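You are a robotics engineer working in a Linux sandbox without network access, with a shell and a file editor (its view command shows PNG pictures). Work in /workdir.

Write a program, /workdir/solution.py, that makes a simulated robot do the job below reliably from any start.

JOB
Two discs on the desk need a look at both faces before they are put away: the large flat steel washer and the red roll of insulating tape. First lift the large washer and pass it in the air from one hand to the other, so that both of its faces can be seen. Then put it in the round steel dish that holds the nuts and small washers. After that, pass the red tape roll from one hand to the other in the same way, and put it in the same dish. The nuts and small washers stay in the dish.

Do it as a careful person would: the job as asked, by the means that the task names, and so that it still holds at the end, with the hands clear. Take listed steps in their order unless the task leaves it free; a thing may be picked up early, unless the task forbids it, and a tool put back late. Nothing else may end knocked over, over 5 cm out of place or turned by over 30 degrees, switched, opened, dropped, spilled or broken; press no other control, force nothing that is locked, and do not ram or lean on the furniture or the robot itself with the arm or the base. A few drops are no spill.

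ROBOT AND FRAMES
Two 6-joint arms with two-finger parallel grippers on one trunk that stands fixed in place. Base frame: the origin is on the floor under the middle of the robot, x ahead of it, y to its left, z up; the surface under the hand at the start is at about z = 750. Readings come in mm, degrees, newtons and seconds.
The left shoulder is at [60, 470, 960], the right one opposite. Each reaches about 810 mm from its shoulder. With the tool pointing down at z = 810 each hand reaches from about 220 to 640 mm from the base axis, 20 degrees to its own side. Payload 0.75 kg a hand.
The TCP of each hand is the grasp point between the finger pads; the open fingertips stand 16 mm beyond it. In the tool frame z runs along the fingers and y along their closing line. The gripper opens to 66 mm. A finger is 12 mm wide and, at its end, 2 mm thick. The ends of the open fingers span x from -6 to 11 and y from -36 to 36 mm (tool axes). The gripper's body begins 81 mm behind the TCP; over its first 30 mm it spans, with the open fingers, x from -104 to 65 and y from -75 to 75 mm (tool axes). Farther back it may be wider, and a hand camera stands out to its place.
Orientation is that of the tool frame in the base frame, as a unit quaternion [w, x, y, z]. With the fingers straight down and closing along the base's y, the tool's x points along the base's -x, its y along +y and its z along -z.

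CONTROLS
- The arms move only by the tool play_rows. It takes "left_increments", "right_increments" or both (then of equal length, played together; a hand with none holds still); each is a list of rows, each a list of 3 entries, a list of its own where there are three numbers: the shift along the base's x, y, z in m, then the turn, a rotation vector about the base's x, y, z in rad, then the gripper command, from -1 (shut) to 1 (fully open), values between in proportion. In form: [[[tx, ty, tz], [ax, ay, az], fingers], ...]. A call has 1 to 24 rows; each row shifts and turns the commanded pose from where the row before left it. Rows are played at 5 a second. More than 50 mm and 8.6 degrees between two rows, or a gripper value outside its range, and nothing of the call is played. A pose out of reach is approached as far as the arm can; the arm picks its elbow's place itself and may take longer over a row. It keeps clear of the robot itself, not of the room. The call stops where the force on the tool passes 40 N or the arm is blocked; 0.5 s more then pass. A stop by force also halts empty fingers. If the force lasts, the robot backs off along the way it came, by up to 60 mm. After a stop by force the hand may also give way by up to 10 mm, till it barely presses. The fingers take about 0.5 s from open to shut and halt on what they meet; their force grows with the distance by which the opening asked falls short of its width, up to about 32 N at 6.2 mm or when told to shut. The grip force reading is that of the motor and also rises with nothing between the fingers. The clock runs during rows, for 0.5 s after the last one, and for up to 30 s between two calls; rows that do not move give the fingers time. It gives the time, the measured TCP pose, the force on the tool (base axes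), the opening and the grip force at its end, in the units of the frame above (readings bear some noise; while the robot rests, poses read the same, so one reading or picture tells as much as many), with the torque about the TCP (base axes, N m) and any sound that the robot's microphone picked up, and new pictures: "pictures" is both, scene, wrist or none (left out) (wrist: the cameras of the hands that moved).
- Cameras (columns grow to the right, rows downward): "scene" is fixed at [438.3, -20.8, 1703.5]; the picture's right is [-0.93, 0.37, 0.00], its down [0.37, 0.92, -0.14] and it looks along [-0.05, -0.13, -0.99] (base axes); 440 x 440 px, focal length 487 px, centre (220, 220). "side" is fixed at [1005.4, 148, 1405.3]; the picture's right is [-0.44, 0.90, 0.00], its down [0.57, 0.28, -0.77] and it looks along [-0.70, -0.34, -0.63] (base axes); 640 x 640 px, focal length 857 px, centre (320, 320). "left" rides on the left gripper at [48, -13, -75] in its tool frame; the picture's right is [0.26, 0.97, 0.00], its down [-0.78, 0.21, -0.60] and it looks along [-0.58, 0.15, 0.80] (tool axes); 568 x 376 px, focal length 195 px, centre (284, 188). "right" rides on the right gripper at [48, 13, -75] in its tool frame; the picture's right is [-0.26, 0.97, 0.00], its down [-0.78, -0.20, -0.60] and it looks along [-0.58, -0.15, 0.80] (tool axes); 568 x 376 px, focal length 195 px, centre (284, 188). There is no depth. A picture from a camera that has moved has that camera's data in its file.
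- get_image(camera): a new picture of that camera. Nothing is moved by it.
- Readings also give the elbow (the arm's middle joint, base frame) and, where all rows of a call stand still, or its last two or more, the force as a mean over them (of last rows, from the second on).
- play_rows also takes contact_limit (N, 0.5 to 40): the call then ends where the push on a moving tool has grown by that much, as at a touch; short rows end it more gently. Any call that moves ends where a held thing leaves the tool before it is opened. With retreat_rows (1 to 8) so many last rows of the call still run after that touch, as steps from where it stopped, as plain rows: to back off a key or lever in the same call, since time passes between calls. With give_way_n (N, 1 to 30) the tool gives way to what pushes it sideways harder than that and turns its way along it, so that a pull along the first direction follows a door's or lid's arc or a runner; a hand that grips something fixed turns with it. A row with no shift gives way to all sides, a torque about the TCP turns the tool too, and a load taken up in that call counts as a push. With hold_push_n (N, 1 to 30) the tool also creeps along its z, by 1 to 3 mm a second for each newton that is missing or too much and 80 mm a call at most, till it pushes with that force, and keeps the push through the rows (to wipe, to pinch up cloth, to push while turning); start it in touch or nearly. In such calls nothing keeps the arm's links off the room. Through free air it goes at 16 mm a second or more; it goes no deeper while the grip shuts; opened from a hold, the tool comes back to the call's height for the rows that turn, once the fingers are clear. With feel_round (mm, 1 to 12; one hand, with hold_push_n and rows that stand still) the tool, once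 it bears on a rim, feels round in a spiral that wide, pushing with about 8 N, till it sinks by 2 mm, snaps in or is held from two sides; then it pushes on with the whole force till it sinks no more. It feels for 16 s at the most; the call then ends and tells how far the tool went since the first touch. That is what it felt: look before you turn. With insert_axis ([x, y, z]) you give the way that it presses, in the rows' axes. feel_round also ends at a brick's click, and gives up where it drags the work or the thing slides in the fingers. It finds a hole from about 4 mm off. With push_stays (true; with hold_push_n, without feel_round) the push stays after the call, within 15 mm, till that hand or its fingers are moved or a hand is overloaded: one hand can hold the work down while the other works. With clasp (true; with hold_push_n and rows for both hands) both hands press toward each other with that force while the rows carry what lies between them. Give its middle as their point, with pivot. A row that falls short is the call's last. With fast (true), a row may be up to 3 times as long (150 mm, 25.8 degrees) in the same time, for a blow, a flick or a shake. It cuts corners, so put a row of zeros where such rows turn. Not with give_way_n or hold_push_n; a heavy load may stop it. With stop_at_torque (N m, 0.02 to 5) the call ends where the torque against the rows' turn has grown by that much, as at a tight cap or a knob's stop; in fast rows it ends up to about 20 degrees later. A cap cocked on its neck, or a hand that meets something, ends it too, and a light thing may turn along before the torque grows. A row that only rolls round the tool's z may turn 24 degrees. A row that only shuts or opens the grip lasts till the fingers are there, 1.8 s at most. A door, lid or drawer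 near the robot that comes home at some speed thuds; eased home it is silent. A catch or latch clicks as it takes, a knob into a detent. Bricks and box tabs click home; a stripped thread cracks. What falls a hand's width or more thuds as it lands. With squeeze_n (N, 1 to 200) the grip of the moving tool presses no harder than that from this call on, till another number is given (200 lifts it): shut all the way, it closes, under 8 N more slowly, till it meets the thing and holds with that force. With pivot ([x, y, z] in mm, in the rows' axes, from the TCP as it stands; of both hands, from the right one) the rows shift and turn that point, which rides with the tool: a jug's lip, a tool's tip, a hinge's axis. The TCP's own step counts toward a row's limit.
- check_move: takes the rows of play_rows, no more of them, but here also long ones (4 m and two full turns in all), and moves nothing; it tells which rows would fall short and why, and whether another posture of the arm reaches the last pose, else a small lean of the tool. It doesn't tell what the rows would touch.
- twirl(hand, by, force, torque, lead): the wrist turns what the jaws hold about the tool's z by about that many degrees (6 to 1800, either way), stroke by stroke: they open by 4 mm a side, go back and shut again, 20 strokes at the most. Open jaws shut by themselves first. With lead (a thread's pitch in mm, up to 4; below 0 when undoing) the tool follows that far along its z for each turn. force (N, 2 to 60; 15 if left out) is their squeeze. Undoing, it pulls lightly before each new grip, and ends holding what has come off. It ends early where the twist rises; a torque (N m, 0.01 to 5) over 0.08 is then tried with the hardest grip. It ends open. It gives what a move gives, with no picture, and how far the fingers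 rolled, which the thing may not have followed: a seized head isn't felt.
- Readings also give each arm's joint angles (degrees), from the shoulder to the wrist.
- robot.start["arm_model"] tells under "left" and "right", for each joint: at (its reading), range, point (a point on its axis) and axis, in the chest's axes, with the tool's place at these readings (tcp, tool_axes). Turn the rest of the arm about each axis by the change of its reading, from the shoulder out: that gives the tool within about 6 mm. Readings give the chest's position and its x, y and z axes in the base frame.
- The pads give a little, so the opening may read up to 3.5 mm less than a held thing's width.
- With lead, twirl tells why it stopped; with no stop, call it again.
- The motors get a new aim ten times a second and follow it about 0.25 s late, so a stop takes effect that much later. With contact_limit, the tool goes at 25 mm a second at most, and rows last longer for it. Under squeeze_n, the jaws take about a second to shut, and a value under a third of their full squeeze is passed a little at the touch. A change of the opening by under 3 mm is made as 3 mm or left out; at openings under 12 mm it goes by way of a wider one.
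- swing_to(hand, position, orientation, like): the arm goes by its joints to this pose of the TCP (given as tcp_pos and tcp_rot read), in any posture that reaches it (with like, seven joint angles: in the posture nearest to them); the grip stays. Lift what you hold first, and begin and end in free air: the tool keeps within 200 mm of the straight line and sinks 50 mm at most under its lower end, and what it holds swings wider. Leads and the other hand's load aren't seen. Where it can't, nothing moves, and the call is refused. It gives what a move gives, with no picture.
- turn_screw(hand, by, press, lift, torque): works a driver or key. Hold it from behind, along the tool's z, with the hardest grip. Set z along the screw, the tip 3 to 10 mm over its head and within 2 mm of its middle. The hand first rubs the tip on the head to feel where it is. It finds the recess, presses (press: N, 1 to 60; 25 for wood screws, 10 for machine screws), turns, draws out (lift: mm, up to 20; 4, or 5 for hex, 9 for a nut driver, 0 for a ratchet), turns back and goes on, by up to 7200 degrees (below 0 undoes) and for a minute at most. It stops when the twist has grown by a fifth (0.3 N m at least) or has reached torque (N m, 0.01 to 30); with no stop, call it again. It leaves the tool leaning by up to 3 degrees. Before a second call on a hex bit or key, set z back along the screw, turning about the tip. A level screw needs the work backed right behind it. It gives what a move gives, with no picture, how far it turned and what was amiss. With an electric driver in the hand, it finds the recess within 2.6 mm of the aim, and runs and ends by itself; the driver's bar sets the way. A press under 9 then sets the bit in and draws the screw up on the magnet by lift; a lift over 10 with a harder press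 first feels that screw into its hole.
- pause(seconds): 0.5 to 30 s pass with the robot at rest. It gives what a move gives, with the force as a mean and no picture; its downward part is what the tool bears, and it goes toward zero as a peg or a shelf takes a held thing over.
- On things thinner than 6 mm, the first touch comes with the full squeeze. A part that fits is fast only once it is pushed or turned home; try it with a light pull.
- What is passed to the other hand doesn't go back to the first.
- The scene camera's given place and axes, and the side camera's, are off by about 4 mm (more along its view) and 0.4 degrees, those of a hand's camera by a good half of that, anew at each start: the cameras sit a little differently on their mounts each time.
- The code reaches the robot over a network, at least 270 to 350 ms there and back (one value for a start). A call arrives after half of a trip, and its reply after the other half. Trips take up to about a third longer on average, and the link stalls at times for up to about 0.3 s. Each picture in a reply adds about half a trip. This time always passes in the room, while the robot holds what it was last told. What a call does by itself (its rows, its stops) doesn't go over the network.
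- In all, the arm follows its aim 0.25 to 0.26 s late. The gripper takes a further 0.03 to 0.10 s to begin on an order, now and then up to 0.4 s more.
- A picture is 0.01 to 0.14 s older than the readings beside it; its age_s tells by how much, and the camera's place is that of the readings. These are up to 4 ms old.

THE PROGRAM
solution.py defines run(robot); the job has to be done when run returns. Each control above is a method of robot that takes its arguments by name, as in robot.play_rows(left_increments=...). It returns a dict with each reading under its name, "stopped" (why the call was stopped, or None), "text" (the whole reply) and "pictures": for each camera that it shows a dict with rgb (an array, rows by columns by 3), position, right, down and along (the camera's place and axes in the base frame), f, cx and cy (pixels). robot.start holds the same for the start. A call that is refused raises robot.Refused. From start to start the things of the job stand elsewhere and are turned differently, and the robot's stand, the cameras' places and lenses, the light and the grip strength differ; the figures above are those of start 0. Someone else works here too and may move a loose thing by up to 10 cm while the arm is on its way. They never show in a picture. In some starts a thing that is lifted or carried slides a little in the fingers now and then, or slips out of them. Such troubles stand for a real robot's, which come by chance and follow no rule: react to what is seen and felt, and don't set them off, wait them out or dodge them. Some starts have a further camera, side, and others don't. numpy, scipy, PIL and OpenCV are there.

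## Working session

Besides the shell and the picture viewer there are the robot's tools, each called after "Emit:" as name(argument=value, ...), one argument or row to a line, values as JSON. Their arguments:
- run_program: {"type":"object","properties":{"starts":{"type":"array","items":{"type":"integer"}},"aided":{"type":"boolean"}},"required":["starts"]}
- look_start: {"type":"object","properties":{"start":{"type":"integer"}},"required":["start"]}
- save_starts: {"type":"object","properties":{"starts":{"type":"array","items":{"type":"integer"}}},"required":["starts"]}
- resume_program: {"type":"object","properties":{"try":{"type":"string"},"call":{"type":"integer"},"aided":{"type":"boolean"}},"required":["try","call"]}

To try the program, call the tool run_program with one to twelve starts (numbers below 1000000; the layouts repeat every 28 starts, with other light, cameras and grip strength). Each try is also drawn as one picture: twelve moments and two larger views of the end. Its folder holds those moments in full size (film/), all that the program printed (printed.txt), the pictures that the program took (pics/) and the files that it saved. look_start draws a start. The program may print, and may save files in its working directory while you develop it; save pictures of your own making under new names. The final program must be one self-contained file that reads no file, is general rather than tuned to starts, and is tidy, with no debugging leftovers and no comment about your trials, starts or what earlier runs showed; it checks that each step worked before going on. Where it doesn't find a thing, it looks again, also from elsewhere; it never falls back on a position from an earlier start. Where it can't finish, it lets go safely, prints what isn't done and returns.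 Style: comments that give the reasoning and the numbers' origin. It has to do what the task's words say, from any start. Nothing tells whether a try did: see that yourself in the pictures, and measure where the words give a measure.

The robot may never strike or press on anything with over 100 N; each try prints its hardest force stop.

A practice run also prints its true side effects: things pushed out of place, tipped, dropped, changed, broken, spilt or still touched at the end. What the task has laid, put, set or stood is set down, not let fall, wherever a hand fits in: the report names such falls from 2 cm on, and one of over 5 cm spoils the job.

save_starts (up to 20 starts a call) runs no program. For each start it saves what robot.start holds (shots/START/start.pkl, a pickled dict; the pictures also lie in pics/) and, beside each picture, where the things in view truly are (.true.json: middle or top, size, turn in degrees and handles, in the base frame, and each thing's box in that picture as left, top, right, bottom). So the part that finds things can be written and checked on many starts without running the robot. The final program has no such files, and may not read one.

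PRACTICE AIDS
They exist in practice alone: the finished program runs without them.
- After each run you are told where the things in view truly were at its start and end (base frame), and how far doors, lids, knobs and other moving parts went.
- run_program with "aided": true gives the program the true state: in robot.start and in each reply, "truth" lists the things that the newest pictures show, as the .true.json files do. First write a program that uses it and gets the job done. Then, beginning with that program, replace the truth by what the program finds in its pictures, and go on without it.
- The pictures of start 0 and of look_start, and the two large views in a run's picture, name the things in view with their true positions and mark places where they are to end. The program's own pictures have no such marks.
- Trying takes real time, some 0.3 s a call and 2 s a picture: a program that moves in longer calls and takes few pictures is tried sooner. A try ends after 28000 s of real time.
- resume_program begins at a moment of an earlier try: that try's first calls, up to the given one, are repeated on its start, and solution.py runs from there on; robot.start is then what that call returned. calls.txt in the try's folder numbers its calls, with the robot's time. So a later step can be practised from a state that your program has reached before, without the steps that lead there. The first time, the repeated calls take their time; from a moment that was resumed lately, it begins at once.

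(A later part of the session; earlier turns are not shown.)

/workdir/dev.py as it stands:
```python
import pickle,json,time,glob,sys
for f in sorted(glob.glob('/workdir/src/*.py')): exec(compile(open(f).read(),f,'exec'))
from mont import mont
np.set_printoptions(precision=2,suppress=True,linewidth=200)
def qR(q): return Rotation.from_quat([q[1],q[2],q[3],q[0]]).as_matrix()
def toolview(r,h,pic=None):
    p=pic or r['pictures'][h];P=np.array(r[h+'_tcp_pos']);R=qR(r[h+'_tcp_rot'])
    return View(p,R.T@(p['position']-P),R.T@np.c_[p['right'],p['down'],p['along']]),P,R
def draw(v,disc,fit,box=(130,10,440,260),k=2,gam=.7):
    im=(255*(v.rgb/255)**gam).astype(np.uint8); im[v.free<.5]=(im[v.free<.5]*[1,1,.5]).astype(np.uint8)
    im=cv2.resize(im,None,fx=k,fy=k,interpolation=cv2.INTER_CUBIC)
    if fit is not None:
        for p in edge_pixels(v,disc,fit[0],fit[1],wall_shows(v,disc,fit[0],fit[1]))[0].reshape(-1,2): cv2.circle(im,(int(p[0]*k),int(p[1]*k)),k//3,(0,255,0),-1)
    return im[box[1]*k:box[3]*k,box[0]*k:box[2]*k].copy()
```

```bash
cd /workdir && cat src/25_hand.py src/30_arm.py
```

```text
# ------------------------------------------------------- the cameras on the hands
# A fingertip's outline in the tool frame, as the hand camera shows it: the two
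# corners of its end, and the slopes of the two edges that run back from them.
TIP_Z = 16.0
TIP_CORNERS_X = (8.6, -1.6)
TIP_X = float(np.mean(TIP_CORNERS_X))
NEAR_EDGE, FAR_EDGE = np.array([0.22, 0.387, -1.0]), np.array([-0.343, 0.089, -1.0])


def finger_outline(side, opening, length):
    mirror = np.array([1.0, side, 1.0])
    near, far = (np.array([x, opening / 2, TIP_Z]) for x in TIP_CORNERS_X)
    return np.array([near + length * NEAR_EDGE, near, far, far + length * FAR_EDGE]) * mirror


def outline_points(view, side, opening):
    """Pixels along a finger's outline, and the outward direction at each."""
    corners = view.project(finger_outline(side, opening, 22.0))
    share = np.linspace(0.15, 0.85, 10)[:, None]
    pixels, normals = [], []
    for a, b in zip(corners[:-1], corners[1:]):
        normal = unit([b[1] - a[1], a[0] - b[0]])
        normal *= np.sign(normal @ (a - corners.mean(0)))
        pixels.append(a + share * (b - a))
        normals.append(np.tile(normal, (len(share), 1)))
    return np.vstack(pixels), np.vstack(normals)


def find_mount(view, opening):
    """The camera's true place on the tool, from where it shows the open fingertips.

    A mount is off by about 2 mm, which would go straight into every aim.
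    Returns None if the black fingers don't stand out from what is behind them.
    """
    given, bright = view.position.copy(), view.rgb[..., 0]
    shifts = np.stack(np.meshgrid(*[np.arange(-18, 19)] * 2), -1).reshape(-1, 1, 2)
    steps = np.arange(-3, 3.01, 0.25)
    edges = []
    for side in (-1, 1):
        pixels, normals = outline_points(view, side, opening)
        rise = (view.sample(bright, pixels + shifts + 1.5 * normals)
                - view.sample(bright, pixels + shifts - 1.5 * normals))
        pixels = pixels + shifts[np.clip(rise, -30, 30).mean(1).argmax()]
        profile = view.sample(bright, pixels[:, None] + steps[:, None] * normals[:, None])
        weight = np.clip(np.gradient(profile, axis=1), 0, None) ** 4 + 1e-9
        edges.append(pixels + (weight @ steps / weight.sum(1))[:, None] * normals)

    def misses(offset):
        view.position = given + offset
        found = [outline_points(view, side, opening) for side in (-1, 1)]
        return np.concatenate([((e - p) * n).sum(1) for e, (p, n) in zip(edges, found)])

    fit = least_squares(misses, np.zeros(3), loss="cauchy", f_scale=0.5)
    view.position = given
    good = np.mean(abs(fit.fun) < 0.8) > 0.8 and np.linalg.norm(fit.x) < 10
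    return given + fit.x if good else None


def hide_fingers(view, opening):
    height, width = view.free.shape
    for side in (-1, 1):
        outline = view.project(finger_outline(side, opening, 50.0))
        ends = [outline[k] + 400 * unit(outline[k] - outline[j]) for k, j in ((3, 2), (0, 1))]
        corner = [width / 2 + side * 2 * width, 3 * height]
        polygon = np.vstack([outline, ends[0], corner, ends[1]])
        cv2.fillPoly(view.free, [np.round(polygon - 0.5).astype(np.int32)], 0.0)
    view.free = cv2.erode(view.free, np.ones((3, 3), np.uint8))


# ------------------------------------------------------------ the pose of a disc
# centre and normal are those of the face toward the camera; share is the part
# of the disc's outline, as far as it is in view, that the picture bears out.
Fit = namedtuple("Fit", "centre normal share count")
RAYS = 72       # points on each of the two circles


def wall_shows(view, disc, centre, normal):
    """For each point of the outer, then the inner circle: is the side wall in view?"""
    out = circle(centre, normal, 1.0, RAYS)[1]
    sideways = out @ (view.position - centre)
    return np.concatenate([sideways > disc.outer, sideways < disc.hole])


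def edge_points(disc, centre, normal, walls):
    """The edges that a disc shows (edges x points x 3), and the way off its face."""
    if disc is DISH:    # only its rim
        points, away = circle(centre, normal, disc.outer, 2 * RAYS)
        return points[None], away
    out = circle(centre, normal, 1.0, RAYS)[1]
    away, outer = np.vstack([out, -out]), np.repeat([True, False], RAYS)
    if disc is TAPE:    # where the red ends: the side wall is red too, the core is not
        edges = [(np.where(outer, disc.outer, CORE), np.where(outer & walls, disc.thick, 0.0))]
    else:               # the end of the flat face, and the outline beyond chamfer and wall
        radius = np.where(outer, disc.outer, disc.hole)
        edges = [(radius - np.where(outer, CHAMFER, -CHAMFER), np.zeros(2 * RAYS)),
                 (radius, np.where(walls, disc.thick - CHAMFER, CHAMFER))]
    return np.array([centre + r[:, None] * np.vstack([out, out]) - d[:, None] * normal
                     for r, d in edges]), away


def edge_pixels(view, disc, centre, normal, walls):
    points, away = edge_points(disc, centre, normal, walls)
    pixels = view.project(points)
    along = view.project(points[0] + np.cross(normal, away)) - pixels[0]
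    across = along[:, ::-1] * [1, -1] / np.linalg.norm(along, axis=1, keepdims=True)
    across *= np.sign(((view.project(points[0] + away) - pixels[0]) * across).sum(1))[:, None]
    return pixels, across


def edge_strength(view, disc, pixels, across, span):
    """How clearly the face ends at these pixels; about 1 for a plain edge."""
    def step(image, half=span):
        return (view.sample(image, pixels + half * across, 0.0)
                - view.sample(image, pixels - half * across, 0.0))
    if disc is TAPE:
        return np.maximum(-step(view.red_edge), 0) / 0.1 * np.clip(-step(view.red, 3.0) / 0.08, 0, 1)
    if disc is DISH:    # its polished rim is full of bright and dark lines, but all are grey
        return np.maximum(step(view.warm), 0) / 0.1
    # Steel is told from wood by its colour and from the other hand by its brightness.
    return np.hypot(step(view.light) / 0.3, step(view.warm) / 0.1)


def fit_disc(view, disc, centre, normal, lean):
    """Fit the disc's pose to its edges, from a guess good to a few pixels.

    lean is how many degrees the guessed normal may be off.
    """
    u, v = plane_axes(normal)
    state = np.array([*centre, 0.0, 0.0])

    def pose(x):
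        return x[:3], unit(normal + np.radians(x[3]) * u + np.radians(x[4]) * v)

    for reach in (7.0, 5.0, 3.5, 2.5, 2.0):
        walls = wall_shows(view, disc, *pose(state))
        pixels, across = edge_pixels(view, disc, *pose(state), walls)
        middle = pixels.mean(0)
        steps = np.arange(-reach - 2, reach + 2.01, 0.25)
        line = middle[:, None] + steps[:, None] * across[:, None]
        strength = edge_strength(view, disc, line, across[:, None], 1.0)
        peak = np.zeros(strength.shape, bool)
        peak[:, 1:-1] = (strength[:, 1:-1] > strength[:, :-2]) & (strength[:, 1:-1] >= strength[:, 2:])
        peak &= strength > np.maximum(0.4 * strength.max(1, keepdims=True), 0.25)
        peak &= view.shows(line + 1.5 * across[:, None]) & view.shows(line - 1.5 * across[:, None])
        # Each edge takes the nearest peak; a peak that two edges want goes to the nearer.
        expected = ((pixels - middle) * across).sum(2)
        gaps = np.where(peak, abs(steps - expected[..., None]), np.inf)
        found, gap = steps[gaps.argmin(2)], gaps.min(2)
        in_view = view.shows(middle + 2 * across) & view.shows(middle - 2 * across)
        used = in_view & (gap < reach) & ((found != found[::-1]) | (gap <= gap[::-1]))
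        if used.any(0).sum() < 25:
            return Fit(*pose(state), 0.0, 0)

        def misses(x):
            model = view.project(edge_points(disc, *pose(x), walls)[0])
            return found - ((model - middle) * across).sum(2)

        state = least_squares(lambda x: np.concatenate([misses(x)[used], x[3:] / lean]),
                              state, loss="cauchy", f_scale=reach / 4, max_nfev=30).x
    # The dish is about 1 mm out of round, which is up to two pixels.
    count = int((used & (abs(misses(state)) < (2.0 if disc is DISH else 1.0))).any(0).sum())
    return Fit(*pose(state), count / in_view.sum(), count)


def guesses(view, disc, centre, normal, spread):
    """The three places within spread of a guess at which the disc's edges fit best."""
    ray = unit(centre - view.position)
    two_pixels = 2.0 * np.linalg.norm(centre - view.position) / view.f
    side = np.arange(-spread, spread + 0.01, two_pixels)
    u, v = plane_axes(normal)
    lateral = (side[:, None, None] * u + side[None, :, None] * v).reshape(-1, 3)
    places, scores = [], []
    for depth in np.arange(-2, 3) * min(spread / 2.5, 7.0):
        middle = centre + depth * ray
        walls = wall_shows(view, disc, middle, normal)
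        across = edge_pixels(view, disc, middle, normal, walls)[1][::2]
        points = edge_points(disc, middle, normal, walls)[0].mean(0)[::2]
        pixels = view.project(points + lateral[:, None])
        seen = view.shows(pixels + 2 * across) & view.shows(pixels - 2 * across)
        strength = np.minimum(edge_strength(view, disc, pixels, across, 1.8), 1.0) * seen
        places.append(middle + lateral)
        scores.append(strength.sum(1) / (seen.sum(1) + 15))
    places, scores = np.vstack(places), np.concatenate(scores)
    for _ in range(3):
        place = places[scores.argmax()]
        yield place
        scores[np.linalg.norm(np.cross(places - place, ray), axis=1) < 5] = -1


def locate(view, disc, centre, normal, spread, lean=4.0):
    """The disc's pose if it is within about spread of the guess, else None."""
    best = None
    for place in guesses(view, disc, centre, normal, spread):
        fit = fit_disc(view, disc, place, normal, lean)
        if fit.share > 0.62 and fit.count > 40 and angle(fit.normal, normal) < 3 * lean + 3:
            if best is None or fit.share > best.share:
                best = fit
            if fit.share > 0.9:
                break
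    return best
# ------------------------------------------------------------------- the arms
# Link lengths as robot.start["arm_model"] gives them; the left arm mirrors the right.
SIDE = {"left": -1.0, "right": 1.0}
OTHER = {"left": "right", "right": "left"}
UPPER_ARM, FOREARM, WRIST_TO_TCP = np.hypot(300.0, 60.0), 300.0, 199.8
ELBOW_BEND = np.degrees(np.arctan2(60.0, 300.0))
TOOL_AXES = np.array([[0, 0, 1.0], [0, 1.0, 0], [-1.0, 0, 0]])
FULL_OPENING = 66.0
# From shoulder to wrist. The links add up to 606, but near full stretch the
# joints' friction reads as 40 N at the tool, which stops every move.
REACH = 565.0
# Friction lets each joint trail its command by about this many degrees, either
# way. At the shoulder that is 10 mm at the tool, so every move leads by it.
PLAY = np.array([0.1, 1.0, 0.5, 0.2, 0.25, 0.1])


class Trouble(Exception):
    """A step didn't work; the message says what was seen or felt."""


class NotSeen(Trouble):
    """A hand's camera doesn't show a thing where it was expected."""


def shoulder(hand):
    return np.array([60.0, -470.0 * SIDE[hand], 960.0])


def forward(hand, q):
    s = SIDE[hand]
    waist = turn(Z, s * q[0])
    elbow = shoulder(hand) + UPPER_ARM * waist @ turn(Y, q[1] + ELBOW_BEND) @ Z
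    forearm = waist @ turn(Y, q[1] + q[2] - 90)
    axes = forearm @ turn(X, s * q[3]) @ turn(Y, q[4]) @ turn(X, s * q[5]) @ TOOL_AXES
    return elbow + FOREARM * forearm[:, 0] + WRIST_TO_TCP * axes[:, 2], axes


def inverse(hand, position, axes):
    """The six joint angles for a pose, with the elbow up and the wrist bent down."""
    s = SIDE[hand]
    wrist = position - WRIST_TO_TCP * axes[:, 2] - shoulder(hand)
    far = np.linalg.norm(wrist)
    if far > UPPER_ARM + FOREARM - 2:
        raise Trouble(f"a pose is out of the {hand} arm's reach")
    rise = np.degrees(np.arccos((UPPER_ARM ** 2 + far ** 2 - FOREARM ** 2) / (2 * UPPER_ARM * far)))
    bend = np.degrees(np.arccos((far ** 2 - UPPER_ARM ** 2 - FOREARM ** 2) / (2 * UPPER_ARM * FOREARM)))
    waist = np.degrees(np.arctan2(wrist[1], wrist[0]))
    q1, q2 = angle(wrist, Z) - rise - ELBOW_BEND, bend + ELBOW_BEND
    rest = (turn(Z, waist) @ turn(Y, q1 + q2 - 90)).T @ axes @ TOOL_AXES.T
    a, b, c = Rotation.from_matrix(rest).as_euler("XYX", degrees=True)
    return np.array([s * waist, q1, q2, s * a, b, s * c])


def pulled_in(hand, position, axes):
    """The position, drawn level toward the shoulder if it overstretches the arm."""
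    wrist = position - WRIST_TO_TCP * axes[:, 2] - shoulder(hand)
    level = wrist * [1, 1, 0]
    excess = np.linalg.norm(level) - np.sqrt((REACH + 8) ** 2 - wrist[2] ** 2)
    return position - max(excess, 0.0) * unit(level)


def steps_between(start, end, step, degrees):
    return max(1, int(np.ceil(max(np.linalg.norm(end[0] - start[0]) / step,
                                  np.degrees(np.linalg.norm(rotvec(end[1] @ start[1].T))) / degrees))))


class Arm:
    """One arm: its readings, its moves and its camera."""

    def __init__(self, rig, hand):
        self.rig, self.hand = rig, hand
        self.lead = np.zeros(6)     # where each command stands within its joint's play
        self.opening = FULL_OPENING  # as last commanded
        position, axes = self.pose
        camera = View(rig.reply["pictures"][hand])
        self.camera_axes = axes.T @ camera.axes
        self.mount = axes.T @ (camera.position - position)
        self.calibrated = False
        self.view()

    @property
    def pose(self):
        w, x, y, z = self.rig.reply[self.hand + "_tcp_rot"]
        return (np.array(self.rig.reply[self.hand + "_tcp_pos"], float),
                Rotation.from_quat([x, y, z, w]).as_matrix())

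    @property
    def joints(self):
        return inverse(self.hand, *self.pose)

    @property
    def width(self):
        return self.rig.reply[self.hand + "_grip_width"]

    def holds(self, disc):
        """Are the fingers shut on the disc's wall? The pads give by up to 3.5 mm,
        and a flat pad stands some mm off the wall of the hole."""
        return self.opening == 0 and -4 < self.width - (disc.outer - disc.hole) < 6

    def line(self, position, axes, step=30.0):
        """Joint angles along the straight way to a pose."""
        start, start_axes = self.pose
        position = pulled_in(self.hand, position, axes)
        count = steps_between(self.pose, (position, axes), step, 6.0)
        swing = rotvec(axes @ start_axes.T)
        return [inverse(self.hand, start + t * (position - start),
                        Rotation.from_rotvec(t * swing).as_matrix() @ start_axes)
                for t in np.linspace(0, 1, count + 1)[1:]]

    def arc(self, position, axes):
        """Joint angles for a long way: all turn evenly, which keeps them within their
        ranges, except that the tool is kept from dipping on the way."""
        position = pulled_in(self.hand, position, axes)
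        start, end = self.joints, inverse(self.hand, position, axes)
        count = max(steps_between(self.pose, (position, axes), 35.0, 6.0),
                    int(np.ceil(abs(end - start).max() / 7.0)))
        path = []
        for t in np.linspace(0, 1, count + 1)[1:]:
            place, turned = forward(self.hand, start + t * (end - start))
            place[2] = max(place[2], (1 - t) * self.pose[0][2] + t * position[2])
            path.append(inverse(self.hand, pulled_in(self.hand, place, turned), turned))
        return path

    def rows(self, path):
        """Rows that take the joints along a path, each led by its play."""
        before = self.joints
        aim = forward(self.hand, before + self.lead)
        grip = 2 * self.opening / FULL_OPENING - 1
        rows = []
        for q in path:
            # A wish of a quarter degree takes up all of the play; noise takes up little.
            self.lead = np.clip(self.lead + 8 * PLAY * (q - before), -PLAY, PLAY)
            new = forward(self.hand, q + self.lead)
            parts = steps_between(aim, new, 48.0, 8.3)      # a row's limits
            rows += [[((new[0] - aim[0]) / (1000 * parts)).tolist(),
                      (rotvec(new[1] @ aim[1].T) / parts).tolist(), grip]] * parts
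            before, aim = q, new
        return rows

    def still(self):
        return [[0.0, 0.0, 0.0], [0.0, 0.0, 0.0], 2 * self.opening / FULL_OPENING - 1]

    def move(self, position, axes, step=30.0, look=False):
        self.rig.play({self: self.line(position, axes, step)}, look)

    def shift(self, offset, step=30.0, look=False):
        position, axes = self.pose
        self.move(position + offset, axes, step, look)

    def travel(self, position, axes, look=False):
        self.rig.play({self: self.arc(position, axes)}, look)

    def fingers(self, opening, look=False):
        self.opening = opening
        self.rig.play({self: []}, look, still=3)

    def view(self):
        """The hand camera's newest picture, in the tool's frame."""
        view = View(self.rig.picture(self.hand), self.mount, self.camera_axes)
        if not self.calibrated and self.width > 30 and self.opening > 30:
            mount = find_mount(view, self.width)
            if mount is not None:
                self.mount = view.position = mount
                self.calibrated = True
        hide_fingers(view, self.width)
        return view

    def view_in_base(self):
        view, (position, axes) = self.view(), self.pose
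        view.position, view.axes = position + axes @ view.position, axes @ view.axes
        return view


class Rig:
    """The robot, with its newest readings."""

    def __init__(self, robot):
        self.robot, self.reply = robot, robot.start
        self.arms = {hand: Arm(self, hand) for hand in SIDE}

    def play(self, paths, look=False, still=1):
        """Play the arms' paths together; the still rows let the soft joints come to rest."""
        rows = {arm: arm.rows(path) for arm, path in paths.items()}
        count = max(len(r) for r in rows.values()) + still
        rows = {arm: r + [arm.still()] * (count - len(r)) for arm, r in rows.items()}
        for first in range(0, count, 24):
            call = {arm.hand + "_increments": r[first:first + 24] for arm, r in rows.items()}
            if look and first + 24 >= count:
                call["pictures"] = "wrist"
            try:
                self.reply = self.robot.play_rows(**call)
            except self.robot.Refused as refusal:
                raise Trouble(f"a move was refused: {refusal}") from refusal
            if self.reply["stopped"]:
                for arm in paths:
                    arm.lead = np.zeros(6)
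                raise Trouble(self.reply["stopped"])

    def picture(self, camera):
        """A picture taken since the last move."""
        pictures = self.reply.setdefault("pictures", {})
        if camera not in pictures:
            pictures[camera] = self.robot.get_image(camera=camera)["pictures"][camera]
        return pictures[camera]
```

```bash
cd /workdir && cat src/40_plan.py src/50_skills.py
```

```text
# ------------------------------------------------------------------- planning
# Both discs are held by the ring's wall, one finger in the hole: the washer is
# wider than the gripper opens, and the far wall stays free for the other hand.
# A grip's side (+1 or -1) tells which way along the tool's y the disc's centre lies.
TIP = np.array([TIP_X, 0.0, TIP_Z])     # between the fingers' ends, in the tool frame
LEANS = np.array([turn(Y, -degrees) for degrees in range(61)])
# Leaning the tool outward adds reach. At these leans the hand camera still
# clears the desk by 35 mm, and the fingers clear the dish's rim.
PICK_LEAN, DISH_LEAN = 30, 38
# Boxes round the hand in the tool frame: fingertips, fingers, camera, body.
HAND = np.array([[[-10, -30, -10], [14, 30, 16]], [[-30, -55, -81], [30, 55, -10]],
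                 [[25, -38, -81], [70, 38, -58]], [[-104, -75, -200], [65, 75, -81]]], float)
# Obstacles are rows of x, y, z and the room wanted round that point. It covers the
# errors of hand and camera, and is larger for things that might be tall and tip over.
ROOM_KNOWN, ROOM_CLUTTER = 15.0, 35.0

Stance = namedtuple("Stance", "axes side cost")     # axes: of the tool before it leans
Way = namedtuple("Way", "stance end cost")


def mid_wall(disc):
    return (disc.outer + disc.hole) / 2


def upright(hand, point, yaw=0.0):
    """The tool pointing down, its closing line across the arm, then turned by yaw."""
    way = point - shoulder(hand)
    return turn(Z, np.degrees(np.arctan2(way[1], way[0])) + yaw) @ DOWN


def lean_for(hand, tip, axes):
    """By how many degrees the tool has to lean outward for its fingertips to reach a point."""
    wrists = tip - LEANS @ (TIP + WRIST_TO_TCP * Z) @ axes.T
    near = np.linalg.norm(wrists - shoulder(hand), axis=1) <= REACH
    return int(near.argmax()) if near.any() else len(LEANS) - 1


def least_lean(hand, point):
    return lean_for(hand, point, upright(hand, point))


def missing_room(obstacles, tip, axes):
    local = ((obstacles[:, :3] - tip) @ axes + TIP)[:, None]
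    outside = np.maximum(np.maximum(HAND[:, 0] - local, local - HAND[:, 1]), 0)
    return (obstacles[:, 3:] - np.linalg.norm(outside, axis=2)).max(initial=0.0)


def rate_stance(hand, disc, centre, axes, side, obstacles):
    """A stance with its cost: 1 for a degree of lean, 2 for a mm of missing room."""
    tip = centre - side * mid_wall(disc) * axes[:, 1] - disc.thick * UP
    lean = lean_for(hand, tip, axes)
    cost = lean + 2 * missing_room(obstacles, tip, axes @ LEANS[lean])
    return Stance(axes, side, cost + 10 * max(lean - PICK_LEAN, 0))


def best_stance(hand, disc, centre, obstacles):
    """How best to turn the hand to a disc that lies on the desk."""
    return min((rate_stance(hand, disc, centre, upright(hand, centre, yaw), side, obstacles)
                for yaw in sorted(range(-75, 76, 15), key=abs) for side in (1, -1)),
               key=lambda stance: stance.cost)


def best_way(hand, disc, centre, obstacles, least_x):
    """The straight way on which this hand best slides a disc toward the other one.

    The finger in the hole leads and the ring trails, so the way runs along the
    closing line. It keeps beyond least_x, clear of the desk's edge.
    """
    def gap(place):
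        return np.linalg.norm(obstacles[:, :2] - place[:2], axis=1).min(initial=999) - disc.outer

    ways = []
    for yaw in range(-90, 91, 6):
        axes = upright(hand, centre, yaw)
        for side in (1, -1):
            stance = rate_stance(hand, disc, centre, axes, side, obstacles)
            worst = stance.cost
            for length in range(10, 330, 10):
                end = centre - side * length * axes[:, 1]
                worst = max(worst, rate_stance(hand, disc, end, axes, side, obstacles).cost)
                if (worst > stance.cost + 25 or end[0] < min(least_x, centre[0])
                        or gap(end) < min(gap(centre), ROOM_KNOWN)):
                    break
                # What is left beyond the other hand's upright reach: 4 mm are a degree of lean.
                beyond = max(np.linalg.norm((end - shoulder(OTHER[hand]))[:2]) - REACH, 0) / 4
                if length >= 30:
                    ways.append(Way(stance, end, beyond + 3 * max(beyond - 15, 0) + length / 8 + worst))
    return min(ways, key=lambda way: way.cost, default=None)


def dish_spot(hand, dish, side):
    """Where over the dish the disc's centre goes, and the upright tool's axes there.

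    The floor's radius is 55 mm, so a disc may lie 22 mm off the middle. A far dish is
    filled at its near side; sideways, the disc makes way for the outer finger.
    """
    axes = upright(hand, dish)
    beyond = np.linalg.norm((dish - shoulder(hand))[:2]) - REACH
    return dish + np.clip(beyond / 5, 0, 19) * axes[:, 0] + side * 11 * axes[:, 1], axes


def dish_lean(hand, dish):
    return least_lean(hand, dish_spot(hand, dish, 0)[0] - 20 * UP)


def choose_giver(centre, dish):
    """The hand that lifts a disc. The other one has to reach the dish, as the disc
    may not be passed back; a disc that is too far off is slid nearer instead."""
    def cost(hand):
        pick, place = least_lean(hand, centre), dish_lean(OTHER[hand], dish)
        return min(pick, PICK_LEAN + 10) + place / 2 + 10 * max(place - DISH_LEAN, 0)
    return min(SIDE, key=cost)


def desk_edge(view, inside):
    """The x of the desk's near edge: the first long line across, from an x on the desk."""
    points = grid(np.array([inside - 150, 0.0, DESK]), UP, 120, 300)
    flat = np.array([view.flatten(view.light, points) / 0.3, view.flatten(view.warm, points) / 0.1])
    step = np.ma.masked_invalid(np.linalg.norm(flat[:, 3:] - flat[:, :-3], axis=0))
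    # The edge gives 0.5 and more, the wood's grain 0.1.
    lines = points[3:, 0, 0][np.ma.median(step, axis=1).filled(0) > 0.33]
    return lines.max() if len(lines) else inside - 35


def clutter(view, known, edge):
    """Points that other things on the desk may take up, from the scene camera's picture.

    Any small patch counts that is dark and not wood-coloured; large ones are the robot.
    One picture gives no heights, so a patch counts at all up to 110 mm, a small bottle's.
    """
    for thing, centre in known.items():
        view.hide(hull(thing, centre, UP, 14.0))
    wood = view.warm > 0.1
    odd = ((view.warm < 0.4 * np.median(view.warm[wood]))
           & (view.light < np.median(view.light[wood]) - 0.2) & (view.free > 0))
    odd = cv2.morphologyEx(odd.astype(np.uint8), cv2.MORPH_OPEN, np.ones((2, 2), np.uint8))
    count, labels = cv2.connectedComponents(odd)
    points = [np.empty((0, 3))]
    for label in range(1, count):
        pixels = np.argwhere(labels == label)[:, ::-1] + 0.5
        if len(pixels) < 1500 and view.on_level(pixels, DESK)[:, 0].max() > edge + 8:
            points += [view.on_level(pixels, DESK + height) for height in (20, 50, 80, 110)]
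    return np.unique(np.round(np.vstack(points) / 10) * 10, axis=0)


# --------------------------------------------------------------------- skills
OPENING = 35.0          # leaves 8 mm or more on either side of a wall
CARRY = DESK + 145.0    # fingertips this high pass over all that stands on the desk


class Sight:
    """A thing's face, as one hand's camera finds it again and again on the way there.

    The tool truly points some degrees off its readings. The normal is kept as the
    readings have it, so that the tool can be squared to the thing. Where the thing is
    known to be level, that also tells the error, and the centre is corrected for it.
    """

    def __init__(self, arm, thing, centre, normal=None):
        self.arm, self.thing, self.centre = arm, thing, np.array(centre, float)
        self.level = normal is None
        self.normal = UP if self.level else normal
        self.seen = False

    def true(self, axes):
        return least_turn(self.normal, UP) @ axes if self.level else axes

    def local(self):
        """Centre and normal in the tool frame."""
        position, axes = self.arm.pose
        return self.true(axes).T @ (self.centre - position), axes.T @ self.normal

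    def look(self, view=None):
        view = view or self.arm.view()
        centre, normal = self.local()
        fit = locate(view, self.thing, centre, normal, *((10, 2.5) if self.seen else (25, 4.0)))
        if fit is None and self.level:      # someone may have moved it, by up to 100 mm
            place = search(view, self.thing, grid(centre, normal, 170, 170))[0]
            fit = locate(view, self.thing, place, normal, 20)
        if fit is None:
            raise NotSeen(f"the {self.arm.hand} hand's camera doesn't find the {self.thing.name}")
        position, axes = self.arm.pose
        self.normal = unit(axes @ fit.normal + self.seen * self.normal)
        self.centre = position + self.true(axes) @ fit.centre
        self.seen = True

    def pose_for(self, axes, point, normal):
        """The pose, near these axes, in which the face has this centre and normal in the
        tool frame."""
        axes = least_turn(axes @ normal, self.normal) @ axes
        return self.centre - self.true(axes) @ point, axes


def grip_point(disc, side, depth):
    """The centre of a disc's face in the tool frame, with the fingertips that far past it."""
    return TIP + side * mid_wall(disc) * Y - depth * Z


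def leaned(sight, axes, point):
    """Upright axes, leaned enough to reach a pose at a level thing."""
    position, squared = sight.pose_for(axes, point, axes.T @ UP)
    return axes @ LEANS[lean_for(sight.arm.hand, position + squared @ TIP, squared)]


def straddle(sight, side, depth, posture):
    """Bring the open fingers down on both sides of a disc's wall, looking on the way.

    posture() gives the tool's axes, and the face's normal in the tool frame.
    """
    arm, disc = sight.arm, sight.thing

    def go(to, step):
        axes, normal = posture()
        arm.move(*sight.pose_for(axes, grip_point(disc, side, to), normal), step, look=True)

    def miss():
        """How far the fingers' line passes the wall's middle, and how deep they are."""
        centre, normal = sight.local()
        past = (centre - TIP) @ normal / -normal[2]
        return abs(centre - grip_point(disc, side, past))[:2].max(), past

    go(-40, 30)
    sight.look()
    for _ in range(5):
        go(-11, 12)
        sight.look()
        if miss()[0] < 4.5:
            break
    else:
        raise Trouble(f"the {arm.hand} hand doesn't get in line with the {disc.name}")
    go(depth, 8)
    sight.look()
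    off, past = miss()
    if off > 9 or past < min(depth, disc.thick) / 3:
        raise Trouble(f"the {arm.hand} hand's fingers didn't get round the {disc.name}'s wall")


def straddle_on_desk(sight, stance):
    # The arm gives 2 mm to a newton, so aiming 8 mm into the desk presses lightly, and
    # makes sure that the fingers span the whole of the thin washer.
    disc = sight.thing
    depth = disc.thick + 8 if disc is WASHER else disc.thick - 5

    def posture():
        axes = leaned(sight, stance.axes, grip_point(disc, stance.side, 0))
        return axes, axes.T @ UP

    straddle(sight, stance.side, depth, posture)


def hover(arm, disc, centre, stance):
    """Go high over a disc, and find it from there."""
    sight = Sight(arm, disc, centre)
    point = grip_point(disc, stance.side, 0)
    axes = leaned(sight, stance.axes, point)
    position = centre - axes @ point
    position += (CARRY - centre[2]) * (UP - 0.5 * axes[:, 2] * [1, 1, 0])
    arm.opening = OPENING
    arm.travel(position, axes, look=True)
    sight.look()
    return sight


def rise(arm):
    position, axes = arm.pose
    if position[2] < CARRY:
        arm.move(np.array([*position[:2], CARRY + TIP_Z]), axes)


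def withdraw(arm, length, look=False):
    """Draw the open fingers out slowly along their length. Where they point down the way is
    steeper, as the arm is slow to rise and would drag the disc along."""
    back = -arm.pose[1][:, 2]
    arm.shift(length * unit(back + (back[2] > 0.6) * UP), 10, look)


def shut_on(arm, disc):
    arm.fingers(0)
    if not arm.holds(disc):
        width = arm.width
        arm.fingers(OPENING)
        raise Trouble(f"the {arm.hand} hand shut to {width:.0f} mm, not on the {disc.name}'s wall")


def held(arm, disc, expected):
    """How a disc sits in the fingers now; it may have slid since it was last seen."""
    if not arm.holds(disc):
        raise Trouble(f"the {disc.name} is no longer in the {arm.hand} hand")
    view = arm.view()
    return (locate(view, disc, expected.centre, expected.normal, 8)
            or locate(view, disc, expected.centre, expected.normal, 15, 10.0) or expected)


def slide(sight, way):
    """Slide a disc over the desk with one finger in its hole; the fingers stay open."""
    arm, disc = sight.arm, sight.thing
    straddle_on_desk(sight, way.stance)
    ahead = -way.stance.side * way.stance.axes[:, 1]
    while (left := (way.end - sight.centre) @ ahead) > 8:
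        step = min(left + 4, 80.0) * ahead
        position, axes = arm.pose
        axes = axes @ LEANS[lean_for(arm.hand, position + step + axes @ TIP, axes)]
        before = sight.centre
        arm.move(position + step, axes, 12, look=True)
        sight.centre = before + step
        sight.look()
        if (sight.centre - before) @ ahead < np.linalg.norm(step) / 2 - 10:
            raise Trouble(f"the {disc.name} doesn't follow the finger")
    arm.shift(-6 * ahead, 6)    # off the wall, so that the finger doesn't lift it
    withdraw(arm, 35)
    rise(arm)


def facing(hand):
    """The tool pointing across to the other arm, with its camera on top."""
    return turn(X, 90 * SIDE[hand]) @ turn(Z, -90 * SIDE[hand]) @ DOWN


def hand_over(giver, taker, disc, grip, spot, lean):
    """Pass a disc, standing on edge between the hands so that each camera sees one face.

    The taker's fingers lean to it by so many degrees. Returns its grip.
    """
    axes = facing(giver.hand)
    axes = least_turn(axes @ grip.normal, -axes[:, 2]) @ axes
    giver.travel(spot - axes @ grip.centre, axes, look=True)
    grip = held(giver, disc, grip)
    position, axes = giver.pose
    normal = -axes @ grip.normal
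    sight = Sight(taker, disc, position + axes @ grip.centre + disc.thick * normal, normal)

    # The hands' y axes are opposed, so the same side gives the taker the other wall.
    side = np.sign(grip.centre[1])
    posture = facing(taker.hand), -LEANS[lean].T @ Z
    taker.opening = OPENING
    taker.travel(*sight.pose_for(posture[0], grip_point(disc, side, -90), posture[1]), look=True)
    sight.look()
    straddle(sight, side, 10 if disc is WASHER else 13, lambda: posture)
    shut_on(taker, disc)
    return Fit(*sight.local(), 0.0, 0)


def set_down(arm, disc, grip, axes, spot):
    """Lower a held disc till its lowest edge is at a spot's height, and let go."""
    middle = grip.centre - disc.thick * grip.normal
    dip = disc.outer * np.linalg.norm(np.cross(axes @ grip.normal, UP))
    return spot + dip * UP - axes @ middle


def put_in_dish(arm, disc, grip, dish):
    """Lower a held disc into the dish, with a look at the rim from two heights."""
    sight = Sight(arm, DISH, dish)

    def pose(height):
        """With the disc's lowest edge that far over the rim, as level as the reach allows."""
        spot, axes = dish_spot(arm.hand, sight.centre, np.sign(grip.centre[1]))
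        under = grip.centre - disc.thick * grip.normal
        axes = least_turn(axes @ grip.normal, sight.normal) @ axes
        axes = axes @ LEANS[lean_for(arm.hand, spot - 15 * UP + axes @ (TIP - under), axes)]
        dip = disc.outer * np.linalg.norm(np.cross(axes @ grip.normal, sight.normal))
        return spot + (height + dip) * UP - sight.true(axes) @ under, axes

    def look():
        view = arm.view()
        view.hide(hull(disc, grip.centre, grip.normal, 2.0))
        sight.look(view)

    arm.travel(*pose(CARRY - dish[2]), look=True)
    look()
    for _ in range(4):
        arm.move(*pose(30), look=True)
        grip = held(arm, disc, grip)
        look()
        if np.linalg.norm((pose(30)[0] - arm.pose[0])[:2]) < 15:
            break
    else:
        raise Trouble(f"the {arm.hand} hand doesn't get over the dish")
    # Aimed at the floor; the soft arm lets the disc stop on whatever lies there.
    arm.move(*pose(2), 12)
    arm.move(*pose(3 - DISH_DEPTH), 7)
    if not arm.holds(disc):
        raise Trouble(f"the {disc.name} left the {arm.hand} hand early")
    arm.fingers(disc.outer - disc.hole + 11)
    withdraw(arm, 45, look=True)
    return sight
```

```bash
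cd /workdir && cat src/60_job.py hooks.py devrig.py e2.py showloc.py
```

```text
# -------------------------------------------------------------------- the job
SURE, FAINT = 0.11, 0.06    # search scores: a clear find, and the least worth a closer look
ROUNDS = 12                 # of steps for one disc; it takes three or four if all goes well


class Job:
    def __init__(self, robot):
        self.rig = Rig(robot)
        self.arms = self.rig.arms
        self.has_side = "side" in robot.start["pictures"]
        self.places = {}        # centres of the upper faces of the things on the desk
        self.empty = []         # places where a closer look found nothing
        self.edge = self.clutter = None
        self.done = []
        self.giver = self.taker = self.grip = None
        self.passed = False

    # ---- looking
    def park(self):
        """Take the empty hands out of the way and out of the cameras' view."""
        paths = {}
        for hand, arm in self.arms.items():
            place = np.array([330.0, -540.0 * SIDE[hand], 1020.0])
            if arm.opening > 0 and np.linalg.norm(arm.pose[0] - place) > 30:
                paths[arm] = arm.arc(place, DOWN)
        if paths:
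            self.rig.play(paths)

    def views(self):
        """Views of the desk: the fixed cameras', then the empty hands' from several places."""
        yield View(self.rig.picture("scene"))
        if self.has_side:
            yield View(self.rig.picture("side"))
        for hand, arm in self.arms.items():
            if all(a.opening > 0 for a in self.arms.values()):
                for x, y in ((300, -330), (330, -80), (480, -200)):
                    arm.travel(np.array([x, y * SIDE[hand], 1000.0]), DOWN, look=True)
                    yield arm.view_in_base()
                self.park()

    def scan(self, view, thing):
        points = grid(np.array([480.0, 0.0, DESK + thing.thick]), UP, 320, 600)
        return search(view, thing, points, [p for t, p in self.empty if t is thing])

    def find(self, thing):
        place, best = None, FAINT
        for view in self.views():
            point, score = self.scan(view, thing)
            if score > best:
                place, best = point, score
            if best > SURE:
                break
        if place is None:
            self.empty = []
            raise Trouble(f"no camera finds the {thing.name}")
        self.places[thing] = place

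    def survey(self, disc):
        self.park()
        scene = View(self.rig.picture("scene"))
        self.places = {}
        for other in (WASHER, TAPE):
            if other is not disc and other not in self.done:
                point, score = self.scan(scene, other)
                if score > FAINT:
                    self.places[other] = point
        self.find(disc)
        self.find(DISH)
        if self.edge is None:
            self.edge = desk_edge(scene, min(place[0] for place in self.places.values()))
        self.clutter = clutter(scene, self.places, self.edge)
        self.park()

    def obstacles(self, disc):
        rows = [np.insert(hull(thing, place, UP), 3, ROOM_KNOWN, axis=1)
                for thing, place in self.places.items() if thing is not disc]
        return np.vstack(rows + [np.insert(self.clutter, 3, ROOM_CLUTTER, axis=1)])

    def approach(self, arm, disc, stance):
        try:
            return hover(arm, disc, self.places[disc], stance)
        except NotSeen:
            self.empty.append((disc, self.places[disc]))
            raise

    # ---- the steps
    def fetch(self, disc):
        """Lift the disc, or slide it nearer to the hand that has to lift it."""
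        self.survey(disc)
        centre, obstacles = self.places[disc], self.obstacles(disc)
        hand = self.taker.hand if self.passed else (
            self.giver.hand if self.giver else choose_giver(centre, self.places[DISH]))
        arm, other = self.arms[hand], self.arms[OTHER[hand]]
        if least_lean(hand, centre) > PICK_LEAN:
            way = best_way(other.hand, disc, centre, obstacles, self.edge + 50)
            if way is None or way.stance.cost > 100:
                raise Trouble(f"the {disc.name} can't be brought within the {hand} hand's reach")
            sight = self.approach(other, disc, way.stance)
            if np.linalg.norm((sight.centre - centre)[:2]) < 30:
                slide(sight, way)
            return
        stance = best_stance(hand, disc, centre, obstacles)
        sight = self.approach(arm, disc, stance)
        if np.linalg.norm((sight.centre - centre)[:2]) > 30:
            return
        straddle_on_desk(sight, stance)
        shut_on(arm, disc)
        if not self.passed:
            self.giver, self.taker = arm, other
        self.grip = Fit(*sight.local(), 0.0, 0)
        arm.shift(30 * UP, 10)
        rise(arm)

    def pass_on(self, disc):
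        dish = self.places[DISH]
        spot = np.array([np.clip(dish[0] - 130, 400, 440), 0.0, 985.0])
        lean = min(dish_lean(self.taker.hand, dish) // 2, 18)
        self.grip = hand_over(self.giver, self.taker, disc, self.grip, spot, lean)
        self.passed = True
        self.giver.fingers(OPENING - 3)
        withdraw(self.giver, 70)
        self.park()
        self.grip = held(self.taker, disc, self.grip)

    def stow(self, disc):
        arm = self.taker
        sight = put_in_dish(arm, disc, self.grip, self.places[DISH])
        rise(arm)
        self.done.append(disc)

    def back_off(self):
        """After trouble: empty hands open and draw back, a full one rises."""
        for arm in self.arms.values():
            if arm.opening == 0 and not any(arm.holds(disc) for disc in (WASHER, TAPE)):
                arm.fingers(OPENING)
            if arm.opening > 0:
                withdraw(arm, 60)
            rise(arm)
        self.park()

    def put_away(self, disc):
        self.giver = self.taker = None
        self.passed = False
        trouble = False
        for _ in range(ROUNDS):
            try:
                if trouble:
                    self.back_off()
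                    trouble = False
                if self.passed and self.taker.holds(disc):
                    self.stow(disc)
                elif self.giver and self.giver.holds(disc):
                    self.pass_on(disc)
                else:
                    self.fetch(disc)
            except Trouble as what:
                print(f"{disc.name}: {what}")
                trouble = True
            if disc in self.done:
                return True
        return False


def run(robot):
    job = Job(robot)
    for disc in (WASHER, TAPE):
        if not job.put_away(disc):
            print("not done", disc.name)
            return
    job.park()

# ---- development hooks
import pickle as _pk, os as _os, time as _tm
np.set_printoptions(precision=1,suppress=True,linewidth=250)
_F=open('dbg.txt','w'); _LOC=[]
def dbg(*a): print(*a,file=_F,flush=True)
def _wrapmove(name):
    f=getattr(Arm,name)
    def g(s,p,R,*a,**k):
        try: f(s,p,R,*a,**k)
        finally: dbg('  '+name[:2],s.hand[0],'t%.0f'%s.rig.reply['time_s'],p,'err',s.pose[0]-p,np.degrees(rotvec(s.pose[1]@R.T)),'F',np.round(s.rig.reply[s.hand+'_force']).astype(int),'w',s.width,'q',np.delete(s.rig.reply[s.hand+'_joint angles'],2).round().astype(int),'tilt %.0f'%angle(s.pose[1][:,2],-Z))
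    setattr(Arm,name,g)
_wrapmove('move');_wrapmove('travel')
_fg=Arm.fingers
def _fingers(s,o,*a,**k):
    p=s.pose[0]
    try: _fg(s,o,*a,**k)
    finally: dbg('  fingers',s.hand[0],o,'->',s.width,'gf',s.rig.reply[s.hand+'_gripper_force'],'moved',s.pose[0]-p,'F',s.rig.reply[s.hand+'_force'])
Arm.fingers=_fingers
_vi=View.__init__
def _init(s,pic,*a,**k): _vi(s,pic,*a,**k); s.pic=pic
View.__init__=_init
_lo=locate
def locate(v,disc,c,n,*a,**k):
    f=_lo(v,disc,c,n,*a,**k)
    _LOC.append(dict(pic=v.pic,pos=v.position,axes=v.axes,free=v.free>.5,disc=tuple(disc),c=c,n=n,a=a,k=k,fit=f and tuple(f)))
    dbg('  loc',len(_LOC)-1,disc.name[-6:],'guess',c,np.degrees(n)[:2],'fit',*((f.centre,np.degrees(f.normal)[:2],round(f.share,2),f.count) if f else (None,)))
    return f
_se=search
def search(v,th,*a,**k):
    r=_se(v,th,*a,**k);dbg('  search',th.name[-6:],v.rgb.shape[0],r[0],round(float(r[1]),3));return r
_sl=Sight.look
def _look(s,*a,**k):
    _sl(s,*a,**k);dbg('    at',s.centre,np.degrees(s.normal)[:2])
Sight.look=_look
def _wrapstep(name):
    f=getattr(Job,name)
    def g(s,*a,**k):
        dbg('==',name,*[x.name for x in a if isinstance(x,Disc)],'t%.0f'%s.rig.reply['time_s'])
        try: return f(s,*a,**k)
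        except Trouble as e: dbg('!! TROUBLE',e,'|',s.rig.reply['text'][:0]);raise
    setattr(Job,name,g)
for _n in('fetch','pass_on','stow','back_off'): _wrapstep(_n)
def _wrapfn(name):
    f=globals()[name]
    def g(*a,**k):
        r=f(*a,**k)
        st=getattr(r,'stance',r)
        if r is not None: dbg('  plan',name,a[0],'yaw %.0f'%np.degrees(np.arctan2(-st.axes[1,0],-st.axes[0,0])),'side',st.side,'cost %.0f'%st.cost,getattr(r,'end',''))
        return r
    globals()[name]=g
_wrapfn('best_stance');_wrapfn('best_way')
_run=run
def run(robot):
    t=_tm.time()
    try: _run(robot)
    finally: _pk.dump(_LOC,open('loc.pkl','wb'));dbg('real %.0f'%(_tm.time()-t))
import pickle
def devjob(robot,start,openings):
    class F: pass
    f=F();f.start=pickle.load(open(f'/workdir/shots/{start}/start.pkl','rb'))
    job=Job(f);job.rig.robot=robot;job.rig.reply=robot.start
    for h,o in openings.items(): job.arms[h].opening=o
    return job
def run(robot):
    job=devjob(robot,0,{'left':0});L=job.arms['left']
    g=Fit(np.array([2.6,24.3,12.8]),-Z,0,0)
    try:
      p,R=L.pose;c=p+R@g.centre;A=turn(X,-100)@DOWN
      q0=L.joints;q1=inverse('left',c-A@g.centre,A);path=[]
      for t in np.linspace(0,1,21)[1:]:
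          B=forward('left',q0+t*(q1-q0))[1];path.append(inverse('left',c-B@g.centre,B))
      job.rig.play({L:path},True);g=held(L,WASHER,g)
      for k in range(8):
        L.shift((1,-1)[k//2%2]*40*Y,12,look=True);g=held(L,WASHER,g)
    except Trouble as e: dbg(e);job.rig.picture('side')
exec(open('/workdir/dev.py').read())
def load(e):
    v=View(e['pic'],e['pos'],e['axes']);v.free=e['free'].astype(np.float32)
    return v,(WASHER if 'washer' in e['disc'][0] else DISH if 'dish' in e['disc'][0] else TAPE)
if __name__=='__main__':
    L=pickle.load(open(sys.argv[1]+'/loc.pkl','rb'));idx=[int(a) for a in sys.argv[2:]] or range(len(L));ims=[]
    for i in idx:
        v,d=load(L[i]);k=2 if len(idx)<7 else 1
        ims.append(draw(v,d,L[i]['fit'],(130,20,440,250),k))
    mont(ims,'v/a.png',3 if len(idx)<7 else 5,1,list(idx))
```

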